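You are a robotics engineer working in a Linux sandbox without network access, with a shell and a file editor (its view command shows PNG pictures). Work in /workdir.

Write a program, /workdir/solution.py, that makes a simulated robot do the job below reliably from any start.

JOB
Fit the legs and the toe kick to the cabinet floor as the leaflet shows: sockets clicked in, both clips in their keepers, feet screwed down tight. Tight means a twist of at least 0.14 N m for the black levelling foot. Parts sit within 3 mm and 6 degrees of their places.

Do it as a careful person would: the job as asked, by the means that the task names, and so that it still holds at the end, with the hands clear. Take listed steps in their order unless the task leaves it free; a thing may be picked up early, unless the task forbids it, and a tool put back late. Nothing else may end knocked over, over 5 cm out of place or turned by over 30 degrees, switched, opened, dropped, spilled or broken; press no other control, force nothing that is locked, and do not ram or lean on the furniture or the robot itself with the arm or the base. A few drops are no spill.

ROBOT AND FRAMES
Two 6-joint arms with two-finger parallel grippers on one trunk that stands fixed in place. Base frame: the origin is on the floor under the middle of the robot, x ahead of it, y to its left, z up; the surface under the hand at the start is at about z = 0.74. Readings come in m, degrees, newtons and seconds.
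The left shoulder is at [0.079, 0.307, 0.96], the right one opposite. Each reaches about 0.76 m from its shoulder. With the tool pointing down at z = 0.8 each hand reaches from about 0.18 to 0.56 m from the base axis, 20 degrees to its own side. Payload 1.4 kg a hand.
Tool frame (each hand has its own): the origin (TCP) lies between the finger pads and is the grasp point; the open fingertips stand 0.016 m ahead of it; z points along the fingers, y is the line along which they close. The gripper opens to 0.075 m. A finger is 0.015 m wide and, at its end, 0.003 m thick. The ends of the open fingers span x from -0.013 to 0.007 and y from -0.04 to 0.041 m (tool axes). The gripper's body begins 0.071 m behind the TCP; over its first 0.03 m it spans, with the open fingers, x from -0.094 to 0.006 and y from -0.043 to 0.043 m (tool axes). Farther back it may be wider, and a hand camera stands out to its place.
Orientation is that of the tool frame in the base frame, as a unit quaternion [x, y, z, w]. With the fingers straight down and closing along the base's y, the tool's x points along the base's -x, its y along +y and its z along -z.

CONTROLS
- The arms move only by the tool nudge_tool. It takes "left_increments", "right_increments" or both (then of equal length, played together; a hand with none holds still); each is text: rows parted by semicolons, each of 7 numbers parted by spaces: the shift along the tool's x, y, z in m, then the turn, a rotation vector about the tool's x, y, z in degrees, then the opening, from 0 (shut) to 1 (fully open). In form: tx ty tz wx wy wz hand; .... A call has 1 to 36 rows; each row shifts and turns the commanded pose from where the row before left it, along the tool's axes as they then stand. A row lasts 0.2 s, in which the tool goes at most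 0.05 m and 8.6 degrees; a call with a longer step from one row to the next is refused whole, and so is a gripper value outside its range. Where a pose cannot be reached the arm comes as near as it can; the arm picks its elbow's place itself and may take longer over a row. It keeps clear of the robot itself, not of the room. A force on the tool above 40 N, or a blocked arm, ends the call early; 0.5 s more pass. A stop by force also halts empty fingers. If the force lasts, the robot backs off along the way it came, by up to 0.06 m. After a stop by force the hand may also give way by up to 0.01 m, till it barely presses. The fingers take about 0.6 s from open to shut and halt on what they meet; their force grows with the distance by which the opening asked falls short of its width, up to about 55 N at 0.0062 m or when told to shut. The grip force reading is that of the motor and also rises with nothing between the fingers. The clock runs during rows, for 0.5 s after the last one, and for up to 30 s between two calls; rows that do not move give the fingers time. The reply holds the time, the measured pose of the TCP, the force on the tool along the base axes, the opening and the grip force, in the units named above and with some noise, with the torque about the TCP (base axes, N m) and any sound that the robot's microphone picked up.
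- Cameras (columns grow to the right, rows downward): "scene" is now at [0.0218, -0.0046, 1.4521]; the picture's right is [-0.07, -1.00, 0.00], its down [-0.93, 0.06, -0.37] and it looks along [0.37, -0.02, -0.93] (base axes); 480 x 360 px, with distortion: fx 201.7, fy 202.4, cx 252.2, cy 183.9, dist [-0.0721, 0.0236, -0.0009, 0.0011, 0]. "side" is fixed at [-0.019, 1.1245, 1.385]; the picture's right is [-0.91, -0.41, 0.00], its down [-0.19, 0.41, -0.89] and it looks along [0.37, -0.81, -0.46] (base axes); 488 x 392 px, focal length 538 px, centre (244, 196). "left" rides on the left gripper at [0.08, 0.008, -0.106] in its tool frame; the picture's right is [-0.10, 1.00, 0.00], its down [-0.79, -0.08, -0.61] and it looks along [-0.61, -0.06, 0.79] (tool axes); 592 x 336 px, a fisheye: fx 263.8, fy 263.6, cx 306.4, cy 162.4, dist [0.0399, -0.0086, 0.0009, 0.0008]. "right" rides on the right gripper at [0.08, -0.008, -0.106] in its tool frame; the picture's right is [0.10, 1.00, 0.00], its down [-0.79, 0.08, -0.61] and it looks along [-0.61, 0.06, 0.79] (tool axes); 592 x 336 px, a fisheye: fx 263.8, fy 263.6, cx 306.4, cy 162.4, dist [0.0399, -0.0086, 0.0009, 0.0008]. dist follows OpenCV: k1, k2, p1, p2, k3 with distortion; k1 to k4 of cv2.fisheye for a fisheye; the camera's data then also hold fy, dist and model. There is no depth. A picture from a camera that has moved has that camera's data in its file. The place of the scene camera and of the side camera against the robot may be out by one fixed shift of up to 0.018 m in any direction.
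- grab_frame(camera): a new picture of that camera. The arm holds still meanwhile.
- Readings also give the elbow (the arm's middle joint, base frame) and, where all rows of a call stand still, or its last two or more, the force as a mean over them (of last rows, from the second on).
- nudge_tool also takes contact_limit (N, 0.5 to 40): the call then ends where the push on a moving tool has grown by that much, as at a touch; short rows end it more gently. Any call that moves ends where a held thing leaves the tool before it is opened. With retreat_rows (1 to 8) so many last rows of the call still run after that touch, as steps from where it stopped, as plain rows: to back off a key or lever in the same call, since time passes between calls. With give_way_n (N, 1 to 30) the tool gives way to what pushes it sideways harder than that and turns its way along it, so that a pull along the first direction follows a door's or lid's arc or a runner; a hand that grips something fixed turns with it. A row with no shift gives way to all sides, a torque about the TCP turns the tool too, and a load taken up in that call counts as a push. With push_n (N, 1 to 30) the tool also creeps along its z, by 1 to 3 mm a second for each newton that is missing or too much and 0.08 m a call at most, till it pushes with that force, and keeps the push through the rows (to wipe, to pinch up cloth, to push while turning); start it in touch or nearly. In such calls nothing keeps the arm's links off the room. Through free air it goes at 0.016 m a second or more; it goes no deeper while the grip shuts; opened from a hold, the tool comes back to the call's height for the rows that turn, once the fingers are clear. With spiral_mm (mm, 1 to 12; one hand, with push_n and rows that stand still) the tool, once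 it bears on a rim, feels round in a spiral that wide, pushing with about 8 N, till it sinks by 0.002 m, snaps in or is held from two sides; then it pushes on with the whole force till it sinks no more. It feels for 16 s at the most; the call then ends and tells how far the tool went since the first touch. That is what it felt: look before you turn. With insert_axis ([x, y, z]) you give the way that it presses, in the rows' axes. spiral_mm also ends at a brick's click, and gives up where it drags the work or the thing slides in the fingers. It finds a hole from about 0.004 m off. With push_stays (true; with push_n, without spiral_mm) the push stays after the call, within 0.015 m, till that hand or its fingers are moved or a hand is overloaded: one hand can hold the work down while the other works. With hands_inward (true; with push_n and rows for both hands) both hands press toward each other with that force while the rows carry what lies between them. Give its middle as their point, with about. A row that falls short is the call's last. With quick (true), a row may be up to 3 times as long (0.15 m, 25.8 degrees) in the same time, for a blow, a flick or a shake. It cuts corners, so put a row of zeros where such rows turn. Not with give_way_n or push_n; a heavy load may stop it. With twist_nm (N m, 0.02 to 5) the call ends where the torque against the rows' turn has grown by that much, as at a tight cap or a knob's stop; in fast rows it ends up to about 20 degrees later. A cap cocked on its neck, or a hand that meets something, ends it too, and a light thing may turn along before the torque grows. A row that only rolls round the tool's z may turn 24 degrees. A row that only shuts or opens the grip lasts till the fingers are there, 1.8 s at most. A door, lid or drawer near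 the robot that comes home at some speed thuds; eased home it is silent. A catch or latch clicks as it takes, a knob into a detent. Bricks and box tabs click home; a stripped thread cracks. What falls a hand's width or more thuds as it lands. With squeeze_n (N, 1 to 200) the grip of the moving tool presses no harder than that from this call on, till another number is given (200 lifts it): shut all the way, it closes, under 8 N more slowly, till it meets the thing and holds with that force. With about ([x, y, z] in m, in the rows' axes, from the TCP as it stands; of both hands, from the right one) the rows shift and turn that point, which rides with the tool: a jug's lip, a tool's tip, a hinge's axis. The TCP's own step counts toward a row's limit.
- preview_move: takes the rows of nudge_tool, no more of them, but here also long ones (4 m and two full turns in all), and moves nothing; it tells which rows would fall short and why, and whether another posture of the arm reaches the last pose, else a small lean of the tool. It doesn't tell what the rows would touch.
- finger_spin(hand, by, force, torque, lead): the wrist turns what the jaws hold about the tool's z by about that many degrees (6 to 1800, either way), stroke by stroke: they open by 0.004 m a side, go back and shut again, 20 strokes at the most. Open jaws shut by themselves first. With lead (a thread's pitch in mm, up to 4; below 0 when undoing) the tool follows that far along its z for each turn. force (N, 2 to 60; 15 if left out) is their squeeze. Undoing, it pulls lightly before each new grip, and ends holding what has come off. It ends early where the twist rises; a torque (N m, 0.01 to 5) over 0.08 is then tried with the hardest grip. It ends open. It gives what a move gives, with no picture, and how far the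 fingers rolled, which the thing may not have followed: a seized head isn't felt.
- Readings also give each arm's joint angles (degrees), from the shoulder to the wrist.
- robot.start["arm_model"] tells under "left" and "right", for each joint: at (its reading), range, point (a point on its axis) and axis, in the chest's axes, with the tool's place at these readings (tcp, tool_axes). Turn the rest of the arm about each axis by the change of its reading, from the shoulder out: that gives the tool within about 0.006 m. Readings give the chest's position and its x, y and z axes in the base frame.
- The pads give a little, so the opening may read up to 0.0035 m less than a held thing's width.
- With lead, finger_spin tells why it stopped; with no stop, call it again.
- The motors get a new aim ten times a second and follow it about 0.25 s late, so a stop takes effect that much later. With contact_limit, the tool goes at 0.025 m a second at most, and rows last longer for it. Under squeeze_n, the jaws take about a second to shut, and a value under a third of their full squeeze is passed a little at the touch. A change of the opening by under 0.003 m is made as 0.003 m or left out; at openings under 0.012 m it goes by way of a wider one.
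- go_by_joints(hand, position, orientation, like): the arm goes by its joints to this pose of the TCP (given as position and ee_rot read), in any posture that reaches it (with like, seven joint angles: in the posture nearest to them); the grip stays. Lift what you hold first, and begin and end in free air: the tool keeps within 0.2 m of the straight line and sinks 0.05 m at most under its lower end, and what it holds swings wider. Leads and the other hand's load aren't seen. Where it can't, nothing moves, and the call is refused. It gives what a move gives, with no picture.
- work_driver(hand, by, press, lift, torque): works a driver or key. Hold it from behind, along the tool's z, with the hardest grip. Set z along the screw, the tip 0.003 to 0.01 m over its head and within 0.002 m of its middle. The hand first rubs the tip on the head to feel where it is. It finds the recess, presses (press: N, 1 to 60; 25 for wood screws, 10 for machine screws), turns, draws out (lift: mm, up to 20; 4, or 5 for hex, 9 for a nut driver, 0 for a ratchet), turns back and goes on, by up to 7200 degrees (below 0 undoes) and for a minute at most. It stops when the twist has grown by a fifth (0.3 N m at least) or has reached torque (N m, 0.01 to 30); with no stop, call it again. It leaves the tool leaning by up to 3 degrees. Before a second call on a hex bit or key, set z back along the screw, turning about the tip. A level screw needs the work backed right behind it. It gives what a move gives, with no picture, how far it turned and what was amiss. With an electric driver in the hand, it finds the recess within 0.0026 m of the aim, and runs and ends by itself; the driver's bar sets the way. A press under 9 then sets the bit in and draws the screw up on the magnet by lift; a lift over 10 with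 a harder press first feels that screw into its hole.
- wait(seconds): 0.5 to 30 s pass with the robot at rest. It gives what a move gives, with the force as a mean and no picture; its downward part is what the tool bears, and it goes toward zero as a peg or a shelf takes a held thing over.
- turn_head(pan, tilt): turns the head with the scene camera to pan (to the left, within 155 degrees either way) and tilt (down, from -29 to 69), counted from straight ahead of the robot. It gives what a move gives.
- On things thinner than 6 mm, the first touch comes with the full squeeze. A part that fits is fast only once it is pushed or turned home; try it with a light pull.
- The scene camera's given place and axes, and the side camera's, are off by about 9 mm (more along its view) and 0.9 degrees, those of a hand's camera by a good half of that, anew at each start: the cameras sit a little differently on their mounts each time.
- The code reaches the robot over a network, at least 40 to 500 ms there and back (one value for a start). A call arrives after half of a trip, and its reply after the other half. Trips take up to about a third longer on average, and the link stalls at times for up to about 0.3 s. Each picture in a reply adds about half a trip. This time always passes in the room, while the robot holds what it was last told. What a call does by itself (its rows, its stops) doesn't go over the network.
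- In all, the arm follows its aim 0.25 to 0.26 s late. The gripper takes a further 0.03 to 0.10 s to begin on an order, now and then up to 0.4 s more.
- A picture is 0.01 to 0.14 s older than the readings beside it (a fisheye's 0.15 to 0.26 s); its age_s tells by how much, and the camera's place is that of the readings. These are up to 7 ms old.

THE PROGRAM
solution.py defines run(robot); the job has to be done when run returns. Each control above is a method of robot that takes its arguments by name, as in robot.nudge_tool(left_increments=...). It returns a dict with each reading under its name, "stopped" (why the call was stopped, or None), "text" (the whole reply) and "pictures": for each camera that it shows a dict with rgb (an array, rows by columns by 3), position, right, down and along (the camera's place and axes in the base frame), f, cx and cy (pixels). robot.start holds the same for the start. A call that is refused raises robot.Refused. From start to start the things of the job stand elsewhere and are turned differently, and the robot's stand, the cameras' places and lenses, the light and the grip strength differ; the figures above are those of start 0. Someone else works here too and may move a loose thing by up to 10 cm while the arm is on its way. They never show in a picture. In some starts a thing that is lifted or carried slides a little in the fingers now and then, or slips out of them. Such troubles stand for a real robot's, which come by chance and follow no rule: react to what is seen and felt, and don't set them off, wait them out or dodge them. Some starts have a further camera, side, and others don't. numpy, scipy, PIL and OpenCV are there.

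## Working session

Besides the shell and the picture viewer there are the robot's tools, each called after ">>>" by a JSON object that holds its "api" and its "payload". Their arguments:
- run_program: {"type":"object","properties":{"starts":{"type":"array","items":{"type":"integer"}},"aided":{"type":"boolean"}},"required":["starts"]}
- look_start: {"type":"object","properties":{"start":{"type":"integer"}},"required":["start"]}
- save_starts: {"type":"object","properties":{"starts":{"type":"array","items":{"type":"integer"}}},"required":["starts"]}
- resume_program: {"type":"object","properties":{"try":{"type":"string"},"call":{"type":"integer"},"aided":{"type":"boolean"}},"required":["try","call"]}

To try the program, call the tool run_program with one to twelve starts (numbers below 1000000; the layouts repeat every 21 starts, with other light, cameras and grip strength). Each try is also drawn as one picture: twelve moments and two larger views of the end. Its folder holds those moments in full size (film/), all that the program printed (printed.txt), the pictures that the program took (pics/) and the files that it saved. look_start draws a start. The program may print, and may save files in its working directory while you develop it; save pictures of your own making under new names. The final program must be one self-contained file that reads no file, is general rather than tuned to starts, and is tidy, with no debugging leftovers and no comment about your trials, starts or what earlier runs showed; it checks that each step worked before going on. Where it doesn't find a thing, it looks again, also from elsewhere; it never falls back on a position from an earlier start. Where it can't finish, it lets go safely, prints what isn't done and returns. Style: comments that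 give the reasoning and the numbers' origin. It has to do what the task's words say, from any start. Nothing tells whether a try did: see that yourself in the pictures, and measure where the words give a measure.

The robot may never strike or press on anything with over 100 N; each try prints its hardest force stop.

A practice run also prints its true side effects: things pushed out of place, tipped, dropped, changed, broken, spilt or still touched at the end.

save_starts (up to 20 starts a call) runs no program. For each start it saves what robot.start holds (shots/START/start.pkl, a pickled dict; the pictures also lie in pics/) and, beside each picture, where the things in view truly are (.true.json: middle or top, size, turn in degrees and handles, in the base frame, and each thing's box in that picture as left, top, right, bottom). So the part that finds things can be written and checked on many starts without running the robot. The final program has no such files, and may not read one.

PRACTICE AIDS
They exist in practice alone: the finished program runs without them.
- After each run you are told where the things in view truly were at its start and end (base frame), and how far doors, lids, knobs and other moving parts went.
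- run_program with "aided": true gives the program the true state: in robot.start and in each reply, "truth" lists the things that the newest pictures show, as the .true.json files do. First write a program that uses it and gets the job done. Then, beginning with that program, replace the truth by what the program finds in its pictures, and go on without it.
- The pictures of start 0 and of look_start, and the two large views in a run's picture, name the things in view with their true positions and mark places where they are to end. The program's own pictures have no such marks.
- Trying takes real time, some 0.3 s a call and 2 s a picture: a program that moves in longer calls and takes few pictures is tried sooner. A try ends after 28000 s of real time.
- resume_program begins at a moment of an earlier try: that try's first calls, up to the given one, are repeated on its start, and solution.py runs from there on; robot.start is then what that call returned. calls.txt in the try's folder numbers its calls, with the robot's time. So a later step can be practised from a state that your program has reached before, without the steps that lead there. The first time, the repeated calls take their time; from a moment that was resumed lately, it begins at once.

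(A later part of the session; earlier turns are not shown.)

```bash
cd /workdir && cat src/p3_vision.py src/p4_kinds.py
```

```text
# ---------------------------------------------------------------------------------- pictures
# A tone is log brightness, log red/green and log blue/green. Counted from the tone of the
# green mat it hardly changes with light or camera. Middle and width of each class, measured:

TONES = np.array([[0, 0, 0], [0.45, 0.29, -0.18], [-0.85, 0.115, 0.135], [0, 0.11, 0.14],
                  [-0.4, -0.33, 0.52], [-0.5, 0.24, 0.11], [0.9, 0.13, 0.12], [-0.5, 0.115, 0.135]])
TONE_WIDTHS = np.array([[0.5, 0.05, 0.05], [0.5, 0.06, 0.08], [0.4, 0.05, 0.05], [0.35, 0.05, 0.05],
                        [0.7, 0.14, 0.13], [0.45, 0.05, 0.05], [0.3, 0.05, 0.06]])
# Colour differences are small but steady, so they weigh more in an edge than brightness.
TONE_WEIGHT = np.array([1, 2.5, 2], np.float32)
# Blur and rounded edges make every part look smaller by so many pixels all round.
ROUNDED = 0.35


def lookup(image, uv):
    """The image's values at an array of points."""
    flat = uv.reshape(-1, 2).astype(np.float32)
    rows = np.vstack([flat, np.zeros((-len(flat) % 512, 2), np.float32)]).reshape(-1, 512, 2)
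    values = cv2.remap(image, rows, None, cv2.INTER_LINEAR, borderMode=cv2.BORDER_REPLICATE)
    return values.reshape((-1,) + image.shape[2:])[:len(flat)].reshape(uv.shape[:-1] + image.shape[2:])


def disc(radius):
    return cv2.getStructuringElement(cv2.MORPH_ELLIPSE, (2 * radius + 1,) * 2)


class View:
    """A picture with its lens. Given is the camera's pose as told, pose as calibrated."""

    def __init__(self, picture, mat=None):
        self.rgb = picture["rgb"].astype(np.float32)
        self.size = np.array(self.rgb.shape[1::-1])
        self.focal = np.array([picture["f"], picture.get("fy", picture["f"])])
        self.centre = np.array([picture["cx"], picture["cy"]])
        self.fisheye = picture.get("model") == "fisheye"
        self.dist = np.array(picture.get("dist", np.zeros(5)), float)
        u, _, vt = np.linalg.svd(np.c_[picture["right"], picture["down"], picture["along"]])
        self.given = shift(picture["position"])
        self.given[:3, :3] = u @ vt
        self.pose = self.given

        logs = np.log(cv2.GaussianBlur(self.rgb, (0, 0), 0.6) + 8)
        tone = np.stack([logs.mean(-1), logs[..., 0] - logs[..., 1], logs[..., 2] - logs[..., 1]], -1)
        self.tone = tone * TONE_WEIGHT
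        tone[..., 1:] = cv2.GaussianBlur(tone[..., 1:], (0, 0), 0.7)
        red, blue = tone[::3, ::3, 1], tone[::3, ::3, 2]
        green = (red + blue < -0.14) & (np.abs(red - blue) < 0.22)
        # Close to the panel too little of the mat shows; then the camera's last value serves.
        self.mat = np.median(tone[::3, ::3][green], 0) if mat is None or green.mean() > 0.06 else mat
        tone -= self.mat
        odds = np.stack([-((tone - t.astype(np.float32)) ** 2) @ (0.5 / w ** 2).astype(np.float32)
                         for t, w in zip(TONES, TONE_WIDTHS)])
        odds = np.exp(np.maximum(odds - odds.max(0), -30))
        self.classes = odds / odds.sum(0)
        self.cache = {}

    def likeness(self, shape):
        return np.tensordot(shape.looks, self.classes, 1)

    def layers(self, shape, blur):
        """Tone, and likeness to the shape's colour as a fourth layer."""
        key = (shape.looks.tobytes(), blur)
        if key not in self.cache:
            self.cache[key] = (cv2.GaussianBlur(self.layers(shape, 0), (0, 0), blur) if blur
                               else np.dstack([self.tone, self.likeness(shape)]))
        return self.cache[key]

    def pixels(self, points):
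        """Where points of the camera's frame show."""
        k, xy = self.dist, points[..., :2]
        if self.fisheye:
            r = norm(xy) + 1e-12
            a = np.arctan2(r, points[..., 2])
            flat = xy * (a * np.polyval([*k[3::-1], 1], np.minimum(a * a, 2)) / r)[..., None]
        else:
            xy = xy / np.maximum(points[..., 2:], 0.05)
            r2 = np.minimum((xy ** 2).sum(-1, keepdims=True), 2.5)
            flat = xy * (np.polyval([k[4], k[1], k[0], 1], r2) + 2 * xy @ k[[3, 2], None]) \
                + r2 * k[[3, 2]]
        return flat * self.focal + self.centre

    def rays(self, uv):
        """Unit rays through pixels, in the camera's frame."""
        wanted = (uv - self.centre) / self.focal
        flat = wanted
        for _ in range(6):
            r = norm(flat)[..., None] + 1e-12
            ray = np.concatenate([flat * np.sin(r) / r, np.cos(r)] if self.fisheye
                                 else [flat, np.ones_like(r)], -1)
            flat = flat + wanted - (self.pixels(ray) - self.centre) / self.focal
        return unit(ray)

    def show(self, points):
        """Where points of the base frame show."""
        return self.pixels(carry(inverse(self.pose), points))

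    def on_level(self, uv, z):
        """Where the rays through pixels meet a level plane."""
        rays = self.rays(uv) @ self.pose[:3, :3].T
        return self.pose[:3, 3] + rays * (z - self.pose[2, 3]) / np.minimum(rays[..., 2:], -0.02)

    def inside(self, uv, margin=4):
        within = np.all((uv > margin) & (uv < self.size - 1 - margin), -1)
        # The fisheye's picture circle ends about 290 px from its centre.
        return within & (norm(uv - self.centre) < 289 - margin) if self.fisheye else within

    def silhouette(self, shape, X, corner=(0, 0), size=None):
        """Mask of a shape at X (camera frame), in the whole picture or a window of it."""
        mask = np.zeros(tuple(self.size if size is None else size)[::-1], np.uint8)
        for solid in shape.solids:
            points = carry(X, solid.points)
            uv = self.pixels(points[points[:, 2] > 0]) - corner
            if len(uv) > 2:
                cv2.fillConvexPoly(mask, cv2.convexHull(np.round(uv * 8).astype(np.int32)), 1, shift=3)
        return mask

    def cover(self, bodies, margin):
        """Mask of what the bodies cover, with a margin of some pixels."""
        if "rays" not in self.cache:
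            self.cache["rays"] = self.rays(np.dstack(np.meshgrid(*(np.arange(0.5, n, 2) for n in self.size))))
        rays = self.cache["rays"]
        mask = np.uint8(cast(bodies, rays.reshape(-1, 3))[2] >= 0).reshape(rays.shape[:2])
        return cv2.dilate(np.kron(mask, np.ones((2, 2), np.uint8)), disc(margin)) > 0


class Outline:
    """Points on the edges that a shape at X (camera frame) shows among other bodies."""

    def __init__(self, view, shape, X, others, clear):
        R, eye = X[:3, :3], inverse(X)[:3, 3]
        step = max(2 * norm(carry(X, shape.middle)) / view.focal[0], shape.radius / 70)
        runs = [run for solid in shape.solids for run in solid.edges(eye, step)]
        local, tangent = (np.vstack(part) for part in zip(*runs))
        points = carry(X, local)
        uv = view.pixels(points)
        m = view.inside(uv) & (points[:, 2] > 0.02)
        local, tangent, points, uv = local[m], tangent[m], points[m], uv[m]
        along = (view.pixels(points + 1e-4 * tangent @ R.T) - uv) / 1e-4
        weight = np.minimum(norm(along) * step / 2, 2)
        along = unit(along)
        across = along[:, ::-1] * [1, -1]

        # A ray just to either side tells whether the edge is seen, and what meets there.
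        rays = view.rays(np.vstack([uv + across / 4, uv - across / 4]))
        depth, stuff, who, normal = (a.reshape((2, len(uv)) + a.shape[1:])
                                     for a in cast([(shape, X), *others], rays))
        distance = norm(points)
        pixel = distance / view.focal[0]
        same = stuff[0] == stuff[1]
        seen = (depth.min(0) > distance - 4 * pixel) \
            & ((who == 0) & (np.abs(depth - distance) < 6 * pixel)).any(0) \
            & ~(same & ((normal[0] * normal[1]).sum(-1) > 0.9) & (np.ptp(depth, axis=0) < 0.004))
        # What stands in front is not known exactly, so keep some pixels clear of it.
        k = np.flatnonzero(seen)
        around = np.vstack([uv[k] + clear * v[k] for v in (across, -across, along, -along)])
        seen[k] = cast(others, view.rays(around))[0].reshape(4, -1).min(0) > distance[k] - 0.004

        # Against the unknown background the shape's own colour has to end; between two known
        # stuffs the tone has to step their way; at a crease any step will do, but counts less.
        contrast = (TONES[stuff[0]] - TONES[stuff[1]]) * TONE_WEIGHT
        self.inward = ((who[1] < 0).astype(float) - (who[0] < 0))[seen]
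        self.own = ((who[0] == 0).astype(float) - (who[1] == 0))[seen]
        self.signed = (norm(contrast) > 0.55)[seen] & (self.inward == 0)
        self.contrast = unit(contrast)[seen]
        self.weight = weight[seen] * np.where(self.signed | (self.inward != 0), 1, 0.4)
        self.uv, self.across, self.local = uv[seen], across[seen], local[seen]
        # How each point moves in the picture with a twist of the shape.
        slide = np.stack([view.pixels(points[seen] + 1e-5 * axis) - self.uv for axis in R.T], -1) / 1e-5
        self.motion = np.concatenate([slide, np.cross(self.local[:, None], slide)], -1)
        self.normal_motion = np.einsum("ni,nik->nk", self.across, self.motion)

    def evidence(self, steps, some=slice(None)):
        """How well steps of the four layers, across the edge, suit the points."""
        size = norm(steps[..., :3])
        signed = 1.5 * (steps[..., :3] * self.contrast[some]).sum(-1) - 0.5 * size
        inward = self.inward[some]
        return np.where(inward != 0, size * np.clip(3 * steps[..., 3] * inward, 0, 1),
                        np.where(self.signed[some], np.maximum(signed, 0), size))

    def snap(self, view, shape, reach):
        """Offset to the best edge within reach of each point, and its strength from 0 to 1."""
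        at = np.arange(-reach - 1, reach + 1.01, 0.25)
        uv = self.uv + at[:, None, None] * self.across
        along = self.across[:, ::-1] * [1, -1]

        def steps(image):
            profile = sum(lookup(image, uv + k * along) for k in (-1, 0, 1)) / 3
            return profile[8:] - profile[:-8]

        at, e = at[4:-4, None], self.evidence(steps(view.layers(shape, 0)))
        peak = np.zeros(e.shape, bool)
        peak[1:-1] = (e[1:-1] >= e[:-2]) & (e[1:-1] > e[2:])
        value = peak * e / (e + 0.15) * np.exp(-0.5 * (at / reach) ** 2)
        best = value.argmax(0), np.arange(len(self.uv))
        # The logarithm pulls an edge to its dark side, so the place comes from plain values.
        plain = steps(view.rgb)
        plain = (plain * unit(plain[best])).sum(-1) * (np.abs(at - at[best[0], 0]) < 1.01)
        top = np.maximum(plain - 0.7 * plain.max(0), 0) + 1e-9
        offset = (top * at).sum(0) / top.sum(0) - ROUNDED * self.own
        return offset, (value[best] > 0) * e[best] ** 2 / (e[best] ** 2 + 0.012)


class Fit:
    """The pose X (camera frame) near a guess at which a shape's outline suits the picture.

    Quality is the share of the outline that lies on edges, support that share's length in
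    points, info the inverse covariance that the picture alone gives.
    """

    def __init__(self, view, shape, guess, cov, others=(), clear=2, seed=0):
        self.view, self.shape, self.guess, self.others, self.clear = view, shape, guess, others, clear
        values, vectors = np.linalg.eigh(cov)
        # The search runs in z, which is counted in standard deviations of the guess.
        self.scale = vectors * np.sqrt(np.maximum(values, 0))
        self.quality = self.support = self.score = 0
        self.info = np.zeros((6, 6))
        if self.move(np.zeros(6)) and self.search(np.random.default_rng(seed)):
            self.refine()

    def move(self, z):
        self.z, self.X = z, self.guess @ twist(self.scale @ z)
        self.outline = Outline(self.view, self.shape, self.X, self.others, self.clear)
        return len(self.outline.uv) >= 10

    def search(self, rng):
        """Random search, coarse to fine, on ever less blurred pictures."""
        o = self.outline
        moves = o.normal_motion @ self.scale
        values, axes = np.linalg.eigh(moves.T @ (moves * o.weight[:, None]) / o.weight.sum())
        pixels = np.sqrt(np.maximum(values, 1e-9))
        reach, count = 1.3 * pixels[-1], 800
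        while reach > 1:
            o = self.outline
            blur = float(np.clip(np.round(reach / 2) / 2, 1, 4))
            image = self.view.layers(self.shape, blur)
            some = slice(None, None, 1 + len(o.uv) // 150)
            motion, side = (o.motion[some] @ self.scale).reshape(-1, 6).T, blur * o.across[some]

            def value(dz):
                uv = o.uv[some] + (dz @ motion).reshape(len(dz), -1, 2)
                e = o.evidence(lookup(image, uv + side) - lookup(image, uv - side), some)
                return (e / (e + 0.25)) @ o.weight[some] / o.weight[some].sum() \
                    - 0.004 * ((self.z + dz) ** 2).sum(1)

            width = np.minimum(1.2, reach / pixels) * (pixels > blur / 2)
            tries = np.vstack([np.zeros(6), rng.normal(size=(count, 6)) * width @ axes.T])
            for narrow in (1, 0.5):
                best = tries[np.argsort(-value(tries))[:6]]
                near = rng.normal(size=(180, 6)) * np.minimum(width, narrow * blur / pixels) @ axes.T
                tries = np.vstack([best, np.repeat(best, 30, 0) + near])
            if not self.move(self.z + tries[value(tries).argmax()]):
                return False
            reach, count = reach / 3, 250
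        return True

    def refine(self):
        """Robust least squares on the distances to the nearest edges."""
        for reach in (2.5, 1.75, 1.75):
            o = self.outline
            offset, strength = o.snap(self.view, self.shape, reach)
            moves, dz = o.normal_motion @ self.scale, np.zeros(6)
            for width in (1.5, 1, 0.7, 0.7):
                w = 1.5 * o.weight * strength / (1 + ((offset - moves @ dz) / width) ** 2) ** 2
                dz = np.linalg.solve(moves.T @ (moves * w[:, None]) + np.eye(6),
                                     moves.T @ (w * offset) - self.z)
            if reach < 2 and np.abs(moves @ dz).max() < 0.4:
                self.z = self.z + dz
                self.X = self.guess @ twist(self.scale @ self.z)
                break
            if not self.move(self.z + dz):
                return
        self.support = o.weight @ (strength * np.exp(-0.5 * ((offset - moves @ dz) / 0.8) ** 2))
        self.quality = self.support / o.weight.sum()
        self.score = self.quality - 0.003 * self.z @ self.z
        self.info = o.normal_motion.T @ (o.normal_motion * w[:, None])

    def colours(self):
        """Of the pixels that the shape should cover: the share that has its colours, the share
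        that nothing hides, and how much of their shading its faces explain."""
        view, shape = self.view, self.shape
        uv = np.argwhere(view.silhouette(shape, self.X))[:, ::-1]
        uv = uv[view.inside(uv)]
        uv = uv[::1 + len(uv) // 900]
        rays = view.rays(uv.astype(float))
        depth, stuff, who, normal = cast([(shape, self.X)], rays)
        seen = (who == 0) & (depth < cast(self.others, rays)[0] + 0.002)
        if seen.sum() < 8:
            return 0, 0, 0
        classes, tone = (layer[uv[seen, 1], uv[seen, 0]] for layer in (view.classes.transpose(1, 2, 0), view.tone))
        # Only where the shape has several stuffs does it matter which lies where.
        right = np.where(stuff[seen] == WOOD, classes[:, WOOD] + 0.4 * classes[:, BROWN],
                         classes @ shape.looks - shape.looks[WOOD] * classes[:, WOOD])
        # Pixels on the outline are mixed with the background and say nothing of the shading.
        pure = (right > 0.9) & (cv2.erode(view.silhouette(shape, self.X), disc(2))[uv[seen, 1], uv[seen, 0]] > 0)
        faces, light = np.c_[normal[seen][pure], np.ones(pure.sum())], tone[pure, 0]
        shading = 1 - (light - faces @ np.linalg.lstsq(faces, light, rcond=None)[0]).var() / (light.var() + 1e-4) \
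            if pure.sum() > 30 else 0
        return right.mean(), seen.sum() / (who == 0).sum(), shading

    def narrowed(self, cov):
        """What is left of a covariance after this fit; neighbouring points share their errors."""
        return np.linalg.solve(cov @ self.info / 3 + np.eye(6), cov)


def best_fit(view, shape, guess, cov, others=(), clear=2, enough=0.62):
    """A fit that is repeated with other random draws unless it is plainly good."""
    fits = []
    while len(fits) < 3 and not (fits and max(f.score for f in fits) > enough):
        fits.append(Fit(view, shape, guess, cov, others, clear, seed=len(fits)))
    return max(fits, key=lambda f: f.score)


# ------------------------------------------------------------------------------------ grasps

# The middle of the pads' last 16 mm, in the tool frame: this point goes on the part.
PAD = mm(-2, 0, 8)
FULL_OPENING = 0.075


def grid(x, y, z, step):
    """Points that fill a box (mm)."""
    axes = [np.linspace(a, b, int(np.ceil(abs(b - a) / step)) + 1) for a, b in (x, y, z)]
    return mm(*itertools.product(*axes))


def finger_points():
    """Points on a finger's outside, closer together toward the tip."""
    sections = np.array(FINGER_SECTIONS)[::-1]
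    rings = []
    for z in (16.5, 12.5, 7, 0, -9, -20, -32, -45, -57, -66):
        back, front, thick = (np.interp(z, sections[:, 0], sections[:, k]) for k in (1, 2, 3))
        rings.append(grid((back, front), (0, thick), (z, z), 7 if z > -10 else 22))
    return np.vstack(rings)


FINGER_POINTS = finger_points()
# Housing, wrist motors, and the camera (a 24 mm cube, on either side) with its stalk.
BODY_POINTS = np.vstack([grid((-94, 12), (-46, 46), (-101, -68), 36),
                         grid((-80, -8), (-36, 36), (-195, -125), 36),
                         grid((-120, -120), (-30, 30), (-195, -140), 60),
                         grid((30, 60), (0, 0), (-110, -110), 15),
                         carry(shift(mm(80, 0, -106)) @ rot(1, -37.5),
                               grid((-12, 12), (-20, 20), (-24, 0), 24))])


def hand_points(opening):
    one = FINGER_POINTS + [0, opening / 2, 0]
    return np.vstack([one, one * [1, -1, 1], BODY_POINTS])


class Kind:
    """A kind of part: how it can lie and how it can be held.

    Order: how many turns about its z leave it the same (24 stands for round).
    Stroke: how far it goes down from its first touch to its seat (mm).
    Rests: (turn from upright, period of its heading, how unusual it is).
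    Pinches: (heading of the closing line, point between the pads in mm, width in mm, cost);
    those that cost more than 1 are too weak for fitting and serve to bring a part nearer.
    """

    def __init__(self, name, shape, count, order, stroke, rests, pinches):
        self.name, self.shape, self.count, self.stroke = name, shape, count, stroke / 1000
        self.alike = rot(2, np.arange(order) * 360 / order)
        self.rests = [(shift(-carry(R, shape.points)[:, 2].min() * UP) @ R, period, unusual)
                      for R, period, unusual in rests]
        self.points = np.vstack([run[0] for solid in shape.solids
                                 for run in solid.edges(UP, max(0.008, shape.radius / 12))])
        hulls = [ConvexHull(solid.points).equations for solid in shape.solids]
        grasps, widths, costs = [], [], []
        for (heading, point, width, cost), flip in itertools.product(pinches, (0, 180)):
            if (heading + flip) % 360 >= 360 / order:
                continue
            # Every way round the closing line on which the hand itself is clear of the part.
            ring = hand_pose(mm(*point), heading + flip - 90, np.arange(-180, 180, 7.5)) @ shift(-PAD)
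            cloud = carry(ring, hand_points(width / 1000 + 0.004))
            inside = [(cloud @ h[:, :3].T + h[:, 3]).max(-1).min(-1) < 0.0007 for h in hulls]
            for grasp in ring[~np.any(inside, 0)]:
                grasps.append(grasp)
                widths.append(width / 1000)
                costs.append(cost)
        self.grasps, self.widths, self.costs = np.array(grasps), np.array(widths), np.array(costs)

    def poses(self, step):
        """Its resting poses on a level at the origin, each with how unusual it is."""
        return [(rot(2, heading) @ R, unusual) for R, period, unusual in self.rests
                for heading in np.arange(0, period, step)]


LEVEL = np.eye(4)
# A socket balances on its pegs or leans on them and the plate's edge, by 31 degrees.
SOCKETS = Kind("socket", SOCKET, 4, 2, 11,
               [(LEVEL, 180, 0), (rot(0, 31), 360, 0.02), (rot(0, 92), 360, 0.08), (rot(0, 180), 180, 0.08)],
               [(0, (0, 0, 18), 42.4, 0), (90, (0, 0, 17), 42.4, 0.3)]
               + [(0, (0, y, 18), 42.4, 3) for y in (-14, 14)]
               + [(90, (x, 0, 18), 42.4, 3) for x in (-14, 14)])
LEGS = Kind("leg", LEG, 4, 4, 16,
            [(LEVEL, 90, 0), (rot(0, 180), 90, 0.08)]
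            + [(rot(0, 90) @ rot(2, roll), 360, 0.08) for roll in (0, 30, 60)],
            [(heading, (0, 0, 56), 32, 0) for heading in range(0, 90, 15)])
# A foot stands on its stud, or leans on stud and rim by 45 degrees.
FEET = Kind("foot", FOOT, 4, 24, 14.6,
            [(LEVEL, 1, 0), (rot(0, 45), 360, 0.05), (rot(0, 90), 360, 0.08), (rot(0, 180), 1, 0.1)],
            [(0, (0, 0, 23), 48.4, 0)])
CLIPS = Kind("clip", CLIP, 2, 1, 62,
             [(LEVEL, 360, 0), (rot(0, 180), 360, 0.08)]
             + [(rot(1, 90 * side) @ rot(2, 15 * side), 360, 0.08) for side in (1, -1)],
             [(heading, (0, 0, 12.5), 42, abs(heading) / 60) for heading in range(-45, 46, 15)]
             + [(0, (0, -36, 13), 20, 2)])
BOARDS = Kind("toe kick", BOARD, 1, 1, 0,
              [(LEVEL, 360, 0)],
              [(90, (x, 0, 60), 16, abs(x) / 40) for x in (-30, -15, 0, 15, 30)])
SMALL_KINDS = (SOCKETS, LEGS, FEET, CLIPS)


class Thing:
    """A part. X is its pose in its holder: the base (None), a hand or the panel."""

    def __init__(self, kind, X, cov, seen_from):
        self.kind, self.X, self.cov, self.holder = kind, X, cov, None
        self.seen_from, self.seen_in = seen_from, None

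    @property
    def pose(self):
        return self.X if self.holder is None else self.holder.pose @ self.X

    @property
    def middle(self):
        return carry(self.pose, self.kind.shape.middle)

    @property
    def tip(self):
        """Its lower end, in its holder's frame."""
        return carry(self.X, self.kind.shape.points[:, 2].min() * UP)

    def put(self, pose):
        self.X = pose if self.holder is None else inverse(self.holder.pose) @ pose

    def hand_to(self, holder):
        pose, self.holder = self.pose, holder
        self.put(pose)
```

```bash
cd /workdir && cat src/p5_world.py
```

```text
# ------------------------------------------------------------------------------- calibration

class Calibration:
    """A Kalman filter over all that is off: for each arm its base, its joints' fixed errors,
    their errors that come and go with the posture, and the camera's mount; the head camera's
    mount; and the panel's pose. It also stands for the panel as the holder of fitted parts."""

    SIZE = 60
    FIXED = {"left": slice(0, 6), "right": slice(24, 30)}
    PASSING = {"left": slice(6, 12), "right": slice(30, 36)}
    BASE = {"left": slice(12, 18), "right": slice(36, 42)}
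    MOUNT = {"left": slice(18, 24), "right": slice(42, 48), "scene": slice(48, 54)}
    PLACE = slice(54, 60)
    # Degrees. The task gives 2 to 6 at the fingertips; nearly all of it sits in the wrist.
    FIXED_SPREAD = np.array([0.5, 0.6, 0.6, 3, 3, 3])
    PASSING_SPREAD = np.array([0.07, 0.1, 0.1, 0.18, 0.18, 0.18])

    def __init__(self):
        self.x, self.P, self.panel = np.zeros(self.SIZE), np.zeros((self.SIZE,) * 2), None
        self.last_joints = {}
        for name in SIDES:
            self.restart(self.FIXED[name], np.diag(self.FIXED_SPREAD ** 2))
            self.restart(self.PASSING[name], np.diag(self.PASSING_SPREAD ** 2))
            self.restart(self.BASE[name], spread((12, 4, 4), (0.4, 0.5, 0.2)))
            self.restart(self.MOUNT[name], spread((3, 3, 6), 0.4))
        self.restart(self.MOUNT["scene"], spread((9, 9, 14), 0.9))

    def restart(self, part, cov):
        self.x[part] = self.P[part] = self.P[:, part] = 0
        self.P[part, part] = cov

    def set_panel(self, X):
        self.panel = X
        self.restart(self.PLACE, spread((20, 20, 1), (0.1, 0.1, 3)))

    def loosen_panel(self, millimetres, degrees):
        self.P[self.PLACE, self.PLACE] += spread((millimetres, millimetres, 0), (0, 0, degrees))

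    @property
    def pose(self):
        return self.panel @ twist(self.x[self.PLACE])

    def offsets(self, name, x=None):
        x = self.x if x is None else x
        return x[self.FIXED[name]] + x[self.PASSING[name]]

    def base(self, name, x=None):
        at = shoulder(SIDES[name])
        return shift(at) @ twist((self.x if x is None else x)[self.BASE[name]]) @ shift(-at)

    def correction(self, name, q, x=None):
        """What turns a pose as read into the true one."""
        read, true = tool_at(SIDES[name], [q, q + self.offsets(name, x)])
        return self.base(name, x) @ true @ inverse(read)

    def mounted(self, view, x=None):
        return view.given @ twist((self.x if x is None else x)[self.MOUNT[view.name]])

    def camera(self, view, x=None):
        if view.name not in SIDES:
            return self.mounted(view, x)
        return self.correction(view.name, view.joints, x) @ self.mounted(view, x)

    def panel_in(self, view, x):
        return inverse(self.camera(view, x)) @ self.panel @ twist(x[self.PLACE])

    def base_in(self, view, x):
        return inverse(self.camera(view, x))

    def tool_in(self, view, x=None):
        return inverse(self.mounted(view, x)) @ view.tool

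    def moved(self, name, q):
        """The passing errors are forgotten over some 30 degrees of travel."""
        keep = np.exp(-0.02 - norm(q - self.last_joints.get(name, q)) / 30)
        part = self.PASSING[name]
        self.last_joints[name] = q
        self.x[part] *= keep
        self.P[part] *= keep
        self.P[:, part] *= keep
        self.P[part, part] += (1 - keep ** 2) * np.diag(self.PASSING_SPREAD ** 2)

    def strained(self, name):
        """Under load the joints give way behind their sensors, by up to a degree."""
        self.P[self.PASSING[name], self.PASSING[name]] += np.diag((5 * self.PASSING_SPREAD) ** 2)

    def linear(self, predict, view, x):
        X, H = predict(view, x), np.zeros((6, self.SIZE))
        parts = [table[view.name] for table in (self.FIXED, self.PASSING, self.BASE, self.MOUNT)
                 if view.name in table]
        for k in np.r_[(*parts, self.PLACE)]:
            D = inverse(X) @ predict(view, x + 1e-6 * np.eye(self.SIZE)[k])
            H[:, k] = D[[0, 1, 2, 2, 0, 1], [3, 3, 3, 1, 2, 0]] / 1e-6
        return X, H

    def expect(self, predict, view):
        """The pose in the camera that predict gives, and its covariance."""
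        X, H = self.linear(predict, view, self.x)
        return X, H @ self.P @ H.T

    def learn(self, predict, view, fit):
        # Neighbouring edge points share their errors, hence half the information and a floor.
        noise = np.linalg.inv(fit.info / 2 + np.eye(6)) + spread_in(spread(0.15, 0.04), fit.X)
        x = self.x
        for _ in range(3):
            X, H = self.linear(predict, view, x)
            gain = self.P @ H.T @ np.linalg.inv(H @ self.P @ H.T + noise)
            before, x = x, self.x + gain @ (untwist(inverse(X) @ fit.X) + H @ (x - self.x))
            if np.abs(H @ (x - before)).max() < 0.005:
                break
        rest = np.eye(self.SIZE) - gain @ H
        self.x, self.P = x, rest @ self.P @ rest.T + gain @ noise @ gain.T
        view.pose = self.camera(view)


# ------------------------------------------------------------------------------- height maps
# Seen from above, in cells of 2 mm; rows run along x.

CELL, MAP_CORNER, MAP_SHAPE = 0.002, np.array([-0.1, -0.85]), (575, 850)
MAP_XY = MAP_CORNER + CELL * np.stack(np.indices(MAP_SHAPE), -1)
# The slab that carries the arms; it can overhang the table.
PLATFORM = Shape([box((-74, 166), (-430, 430), (797, 857), BLACK)], DARK)


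def cells(points):
    k = ((points[..., :2] - MAP_CORNER) / CELL + 0.5).astype(np.int32)
    return np.clip(k[..., 0], 0, MAP_SHAPE[0] - 1), np.clip(k[..., 1], 0, MAP_SHAPE[1] - 1)


def largest(mask):
    _, labels, stats, _ = cv2.connectedComponentsWithStats(mask.astype(np.uint8))
    return labels == 1 + stats[1:, cv2.CC_STAT_AREA].argmax() if len(stats) > 1 else labels > 0


def filled(mask):
    """The convex hull of a mask."""
    out = np.zeros(mask.shape, np.uint8)
    if mask.any():
        cv2.fillConvexPoly(out, cv2.convexHull(cv2.findNonZero(mask.astype(np.uint8))), 1)
    return out > 0


def stamp(heights, shape, X):
    """Raise a height map to the tops of a shape's solids."""
    for solid in shape.solids:
        points = carry(X, solid.points)
        hull = cv2.convexHull(np.stack(cells(points)[::-1], -1))
        x, y, w, h = cv2.boundingRect(hull)
        patch = cv2.fillConvexPoly(np.zeros((h, w), np.float32), hull - np.int32([x, y]),
                                   float(points[:, 2].max()))
        np.maximum(heights[y:y + h, x:x + w], patch, out=heights[y:y + h, x:x + w])


class Obstacles:
    """A height map, widened by each of some clearances."""

    CLEARANCES = (0.002, 0.004, 0.008, 0.014, 0.022)

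    def __init__(self, heights):
        self.maps = []
        for step in np.diff((0,) + self.CLEARANCES):
            heights = cv2.dilate(heights, disc(round(step / CELL)))
            self.maps.append(heights)

    def level(self, points, margin):
        """How many of the clearances each cloud keeps while it stays a margin above the map."""
        rows, columns = cells(points)
        flat, z = rows * MAP_SHAPE[1] + columns, points[..., 2] - margin
        level, alive = np.zeros(len(points), int), np.arange(len(points))
        for heights in self.maps:
            alive = alive[(z[alive] > heights.ravel()[flat[alive]]).all(-1)]
            level[alive] += 1
        return level


# ------------------------------------------------------------------------------------- scene

class Scene:
    """What is known of the table, and the ways to learn it from pictures."""

    def __init__(self, robot):
        self.robot, self.calibration = robot, Calibration()
        self.arms, self.things, self.mats = {}, [], {}
        self.mat = self.fixed = None

    @property
    def panel(self):
        return self.calibration.pose

    def loose(self, kind=None):
        return [t for t in self.things if t.holder is None and kind in (None, t.kind)]

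    def missing(self):
        return [k for k in (*SMALL_KINDS, BOARDS) if sum(t.kind is k for t in self.things) < k.count]

    def heights(self, without=()):
        heights = self.fixed.copy()
        stamp(heights, PANEL, self.panel)
        for thing in self.things:
            if thing not in without and thing.holder in (None, self.calibration):
                stamp(heights, thing.kind.shape, thing.pose)
        return heights

    def support(self, point):
        """Height of the level on which a thing at this point would rest."""
        x, y, _ = np.abs(carry(inverse(self.panel), point))
        return TABLE + PANEL_THICKNESS * (x < 0.19 and y < 0.12)

    def picture(self, name):
        view = View(self.robot.grab_frame(camera=name)["pictures"][name], self.mats.get(name))
        view.name, self.mats[name] = name, view.mat
        if name in SIDES:
            arm = self.arms[name]
            view.joints, view.tool, view.width = arm.joints, arm.read_pose, arm.width
            self.calibration.moved(name, arm.joints)
        view.pose = self.calibration.camera(view)
        return view

    def bodies(self, view, without=(), hand=True):
        """All that is known to stand in a picture, posed in its camera's frame."""
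        posed = [(PLATFORM, LEVEL)] + [(t.kind.shape, t.pose) for t in self.things if t not in without]
        if self.calibration.panel is not None and PANEL not in without:
            posed.append((PANEL, self.panel))
        posed = [(shape, inverse(view.pose) @ X) for shape, X in posed]
        if view.name in SIDES:
            tool = self.calibration.tool_in(view)
            posed.append((HOUSING, tool))
            posed += [(FINGERS[s], tool @ shift([0, s * view.width / 2, 0])) for s in FINGERS if hand]
        return [(shape, X) for shape, X in posed if carry(X, shape.middle)[2] > -shape.radius]

    # -- calibrating

    def see_fingers(self, view):
        """The fingers' place in the picture tells how the camera sits on its mount."""
        X, cov = self.calibration.expect(self.calibration.tool_in, view)
        fit = best_fit(view, finger_pair(view.width), X, cov + spread(0.3, 0.1), [(HOUSING, X)], 10)
        if fit.quality > 0.45:
            self.calibration.learn(self.calibration.tool_in, view, fit)

    def see_platform(self, view):
        """The robot's own platform tells how the head camera sits."""
        X, cov = self.calibration.expect(self.calibration.base_in, view)
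        fit = max((Fit(view, PLATFORM, X, 1.5 * cov, seed=seed) for seed in range(8)), key=lambda f: f.score)
        if fit.quality > 0.5:
            self.calibration.learn(self.calibration.base_in, view, fit)

    def fit_panel(self, view, slack=(0.3, 0.05)):
        X, cov = self.calibration.expect(self.calibration.panel_in, view)
        cov = 1.5 * cov + spread((slack[0], slack[0], 0.3), (0.05, 0.05, slack[1]))
        return best_fit(view, PANEL, X, cov, self.bodies(view, [PANEL]), 5, enough=0.55)

    def see_panel(self, view):
        """Calibrate on the panel, allowing for a shove if it is not where it was."""
        for slack in ((0.3, 0.05), (4, 1.5)):
            fit = self.fit_panel(view, slack)
            if fit.outline.weight.sum() < 40:
                return False
            if fit.quality > 0.45 and fit.score > 0.4:
                if slack[0] > 1:
                    self.calibration.loosen_panel(*slack)
                self.calibration.learn(self.calibration.panel_in, view, fit)
                return True
        return False

    # -- the whole table, from the head

    def from_above(self, view, layer, z):
        """A layer of the picture as a map of the level z."""
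        uv = view.show(np.dstack([MAP_XY, np.full(MAP_SHAPE, z)])).astype(np.float32)
        return cv2.remap(layer.astype(np.float32), uv, None, cv2.INTER_LINEAR)

    def map_mat(self, view):
        """The mat, and the leaflet: the large white area that reaches into it from behind."""
        green = np.uint8(self.from_above(view, view.classes[MAT], TABLE) > 0.5)
        green = cv2.morphologyEx(green, cv2.MORPH_OPEN, disc(6))
        mat = filled(green & largest(cv2.dilate(green, disc(30))))
        # It may go on for some 6 cm where the platform hides it.
        hidden = self.from_above(view, view.cover([(PLATFORM, inverse(view.pose))], 3), TABLE) > 0.5
        mat |= hidden & np.roll(mat, -30, 0)
        white = (self.from_above(view, view.classes[WHITE], TABLE) > 0.5) & mat & (MAP_XY[..., 0] > 0.4)
        self.leaflet = np.uint8(filled(largest(cv2.morphologyEx(np.uint8(white), cv2.MORPH_CLOSE, disc(3)))))
        self.mat = cv2.erode(np.uint8(mat), disc(5)) > cv2.dilate(self.leaflet, disc(3))

    def find_panel(self, view):
        """The best match of a wooden rectangle, then the way round that suits its holes."""
        wood = self.from_above(view, view.classes[WOOD], TABLE + PANEL_THICKNESS) * self.mat
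        wood, matches = wood[::2, ::2].astype(np.float32), []
        for heading in range(0, 180, 3):
            x, y, _ = np.abs(carry(rot(2, -heading), grid((-240, 240), (-240, 240), (0, 0), 4))).T
            outside = np.maximum(x - 0.19, y - 0.12).reshape(121, 121)
            match = cv2.filter2D(wood, -1, np.float32(np.where(outside < 0, 1, -1.0 * (outside < 0.016))))
            matches.append((match.max(), heading, np.unravel_index(match.argmax(), match.shape)))
        _, heading, cell = max(matches)
        X = shift([*MAP_XY[::2, ::2][cell], TABLE + PANEL_THICKNESS]) @ rot(2, heading)
        holes = mm(*((x + peg, y, 0) for x, y in SOCKET_PLACES for peg in (-24, 24)))
        cov, others = spread((4, 4, 8), (0.7, 0.7, 1.5)), self.bodies(view, [PANEL, *self.loose()])
        fit = best_fit(view, PANEL, inverse(view.pose) @ X, cov, others)
        half = min(rot(2, [0, 180]), key=lambda R: lookup(view.tone, view.pixels(carry(fit.X @ R, holes)))[:, 0].sum())
        fit = best_fit(view, PANEL, fit.X @ half, cov, others)
        if fit.quality < 0.35:
            raise Trouble("the panel is not to be seen")
        self.calibration.set_panel(X @ half)
        self.calibration.learn(self.calibration.panel_in, view, fit)

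    def map_fixtures(self, view):
        """Heights of what never moves: the table, the wooden holders, leaflet and platform."""
        self.fixed = np.full(MAP_SHAPE, TABLE, np.float32)
        wood = view.classes[WOOD] * ~view.cover(self.bodies(view, self.loose(SOCKETS) + self.loose(FEET)), 3)
        wood = ((self.from_above(view, wood, TABLE + 0.012) > 0.5) & self.mat).astype(np.uint8)
        wood = cv2.morphologyEx(cv2.morphologyEx(wood, cv2.MORPH_OPEN, disc(3)), cv2.MORPH_CLOSE, disc(13))
        # The sockets' rack is broad and 14 mm high, the feet's channel narrow and 19 mm.
        rack = cv2.dilate(cv2.morphologyEx(wood, cv2.MORPH_OPEN, disc(14)), disc(8))
        self.fixed += wood * np.where(rack, 0.014, 0.019)
        # The leaflet leans back by about 35 degrees and is 0.25 m high.
        behind = np.cumsum(cv2.dilate(self.leaflet, disc(2)), 0) * CELL
        behind = np.where(behind > 0, np.cumsum(behind > 0, 0) * CELL, 0)
        self.fixed += np.where(behind > 0, np.minimum(0.02 + 1.7 * behind, 0.3), 0)
        stamp(self.fixed, PLATFORM, LEVEL)

    # -- single things

    def see(self, view, thing, slack, least=0.42):
        """Measure a thing near its known pose. True if the picture bears it out."""
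        guess = inverse(view.pose) @ thing.pose
        cov = thing.cov + slack
        fit = best_fit(view, thing.kind.shape, guess, cov, self.bodies(view, [thing]), 3)
        if fit.score < least or fit.support < 15 or fit.colours()[0] < 0.6:
            return False
        thing.put(view.pose @ fit.X)
        thing.cov = fit.narrowed(cov)
        thing.seen_from, thing.seen_in = norm(fit.X[:3, 3]), view
        return True

    def in_view(self, view, thing):
        """The share of a thing that nothing known hides and that lies inside the picture."""
        points = carry(inverse(view.pose) @ thing.pose, thing.kind.points)
        clear = cast(self.bodies(view, [thing]), unit(points))[0] > norm(points) - 0.003
        return (clear & view.inside(view.pixels(points)) & (points[:, 2] > 0)).mean()

    def resting_slack(self, thing, millimetres, degrees):
        """Doubt about a resting thing: mostly in its place and heading."""
        return spread_in(spread((millimetres, millimetres, 1.5), (1, 1, degrees)),
                         inverse(upright(thing.pose)))

    def review(self, view, near=0.42):
        """Measure again the loose things in plain view, forget those that are not there, and
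        find those that are missing."""
        for thing in sorted(self.loose(), key=lambda t: norm(t.middle - view.pose[:3, 3])):
            distance = norm(thing.middle - view.pose[:3, 3])
            shown = self.in_view(view, thing) if distance < near else 0
            if thing.kind is BOARDS:
                if shown > 0.2:
                    self.see(view, thing, self.resting_slack(thing, 4, 1), 0.5)
            # Kind and rest are decided anew whenever the camera has come much nearer.
            elif shown > 0.8 and (distance < 0.7 * thing.seen_from
                                  or not self.see(view, thing, self.resting_slack(thing, 2.5, 3), 0.5)):
                self.things.remove(thing)
        self.find(view, SMALL_KINDS, near)

    def find(self, view, kinds, near):
        """Explain the blobs of these kinds' colours that no known thing accounts for."""
        uv = np.dstack(np.meshgrid(*(np.arange(1.5, n, 4) for n in view.size)))
        ground = view.on_level(uv, TABLE + 0.015)
        allowed = self.mat[cells(ground)] & view.inside(uv, 0) & (norm(ground - view.pose[:3, 3]) < near + 0.15)
        allowed = np.kron(allowed, np.ones((4, 4), bool)) \
            & ~view.cover(self.bodies(view, [] if kinds == (BOARDS,) else [PANEL]), 2)
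        tried = np.zeros_like(allowed)
        likeness = np.max([view.likeness(k.shape) for k in kinds], 0)
        for _ in range(24):
            mask = cv2.morphologyEx(np.uint8((likeness > 0.5) & allowed & ~tried), cv2.MORPH_OPEN,
                                    disc(3 if view.fisheye else 1))
            blob = largest(mask)
            if not blob.any():
                return
            centre = np.argwhere(blob).mean(0)[::-1]
            reach = norm(view.on_level(centre, TABLE + 0.02) - view.pose[:3, 3])
            # The smallest part, a clip on its side, shows some 900 square mm.
            small = blob.sum() * (reach / view.focal[0]) ** 2 < 4e-4
            thing = None if small or reach > near else self.explain(view, blob, allowed, kinds)
            if thing is None:
                tried |= blob
                continue
            thing.seen_in = view
            self.add(thing)
            allowed &= ~view.cover([(thing.kind.shape, inverse(view.pose) @ thing.pose)], 2)
            if kinds == (BOARDS,):
                return

    def add(self, thing):
        """Two things cannot share a place; and one too many means that another has gone."""
        for old in self.loose():
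            if norm(old.middle - thing.middle) < (0.06 if old.seen_from > 0.6 > thing.seen_from
                                                  and old.kind is thing.kind else 0.025):
                self.things.remove(old)
        self.things.append(thing)

    def explain(self, view, blob, allowed, kinds):
        """The kind and resting pose that best explain a blob, or a part of it."""
        x, y, w, h = cv2.boundingRect(np.uint8(blob))
        centre, to_camera = np.argwhere(blob).mean(0)[::-1], inverse(view.pose)
        floor = self.support(view.on_level(centre, TABLE + 0.03))
        others, fits = self.bodies(view), []
        for kind in kinds:
            shape, likeness = kind.shape, view.likeness(kind.shape)
            if (likeness[blob] > 0.7).mean() < 0.15:
                continue
            pixels = view.focal[0] / norm(view.on_level(centre, floor + 0.04) - view.pose[:3, 3])
            half = int(1.25 * shape.radius * pixels) + 2
            votes = np.pad((2 * likeness - 1) * allowed, half).astype(np.float32)
            window, matches = votes[y:y + h + 2 * half, x:x + w + 2 * half], []
            for R, unusual in kind.poses(3 if kind is BOARDS else 15):
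                middle = carry(R, shape.middle)

                def pose_at(uv):
                    return shift(view.on_level(uv, floor + middle[2]) - middle) @ R

                template = view.silhouette(shape, to_camera @ pose_at(centre), centre - half, (2 * half + 1,) * 2)
                match = cv2.matchTemplate(window, np.float32(template), cv2.TM_CCORR)
                _, most, _, at = cv2.minMaxLoc(match)
                matches.append((most / blob.sum() - unusual, unusual, pose_at(np.add(at, (x, y)) * 1.0)))
            chosen = []
            for value, unusual, X in sorted(matches, key=lambda m: -m[0]):
                if len(chosen) < 4 and all(min(gap(X @ S, Y)[1] for S in kind.alike) > 22 for Y in chosen):
                    chosen.append(X)
                    fits.append((value, unusual, kind, X))
        best = None
        for value, unusual, kind, X in sorted(fits, key=lambda f: -f[0])[:7]:
            turn = 2 if kind is BOARDS else 7
            cov = spread_in(spread((3, 3, 4), (2, 2, turn)), inverse(upright(X) @ shift(kind.shape.middle)))
            fit = Fit(view, kind.shape, to_camera @ X, cov, others, 3)
            share, shown, shading = fit.colours()
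            mask = view.silhouette(kind.shape, fit.X) * allowed
            value = ((2 * view.likeness(kind.shape) - 1) * mask).sum() / blob.sum()
            value = 0.7 * value + fit.score + 0.5 * share + 0.3 * shading - unusual
            if fit.score > 0.42 and share > 0.7 and shown > 0.55 and fit.support > 10 + 15 * view.fisheye \
                    and (best is None or value > best[0]):
                best = value, Thing(kind, view.pose @ fit.X, fit.narrowed(cov), norm(fit.X[:3, 3]))
```

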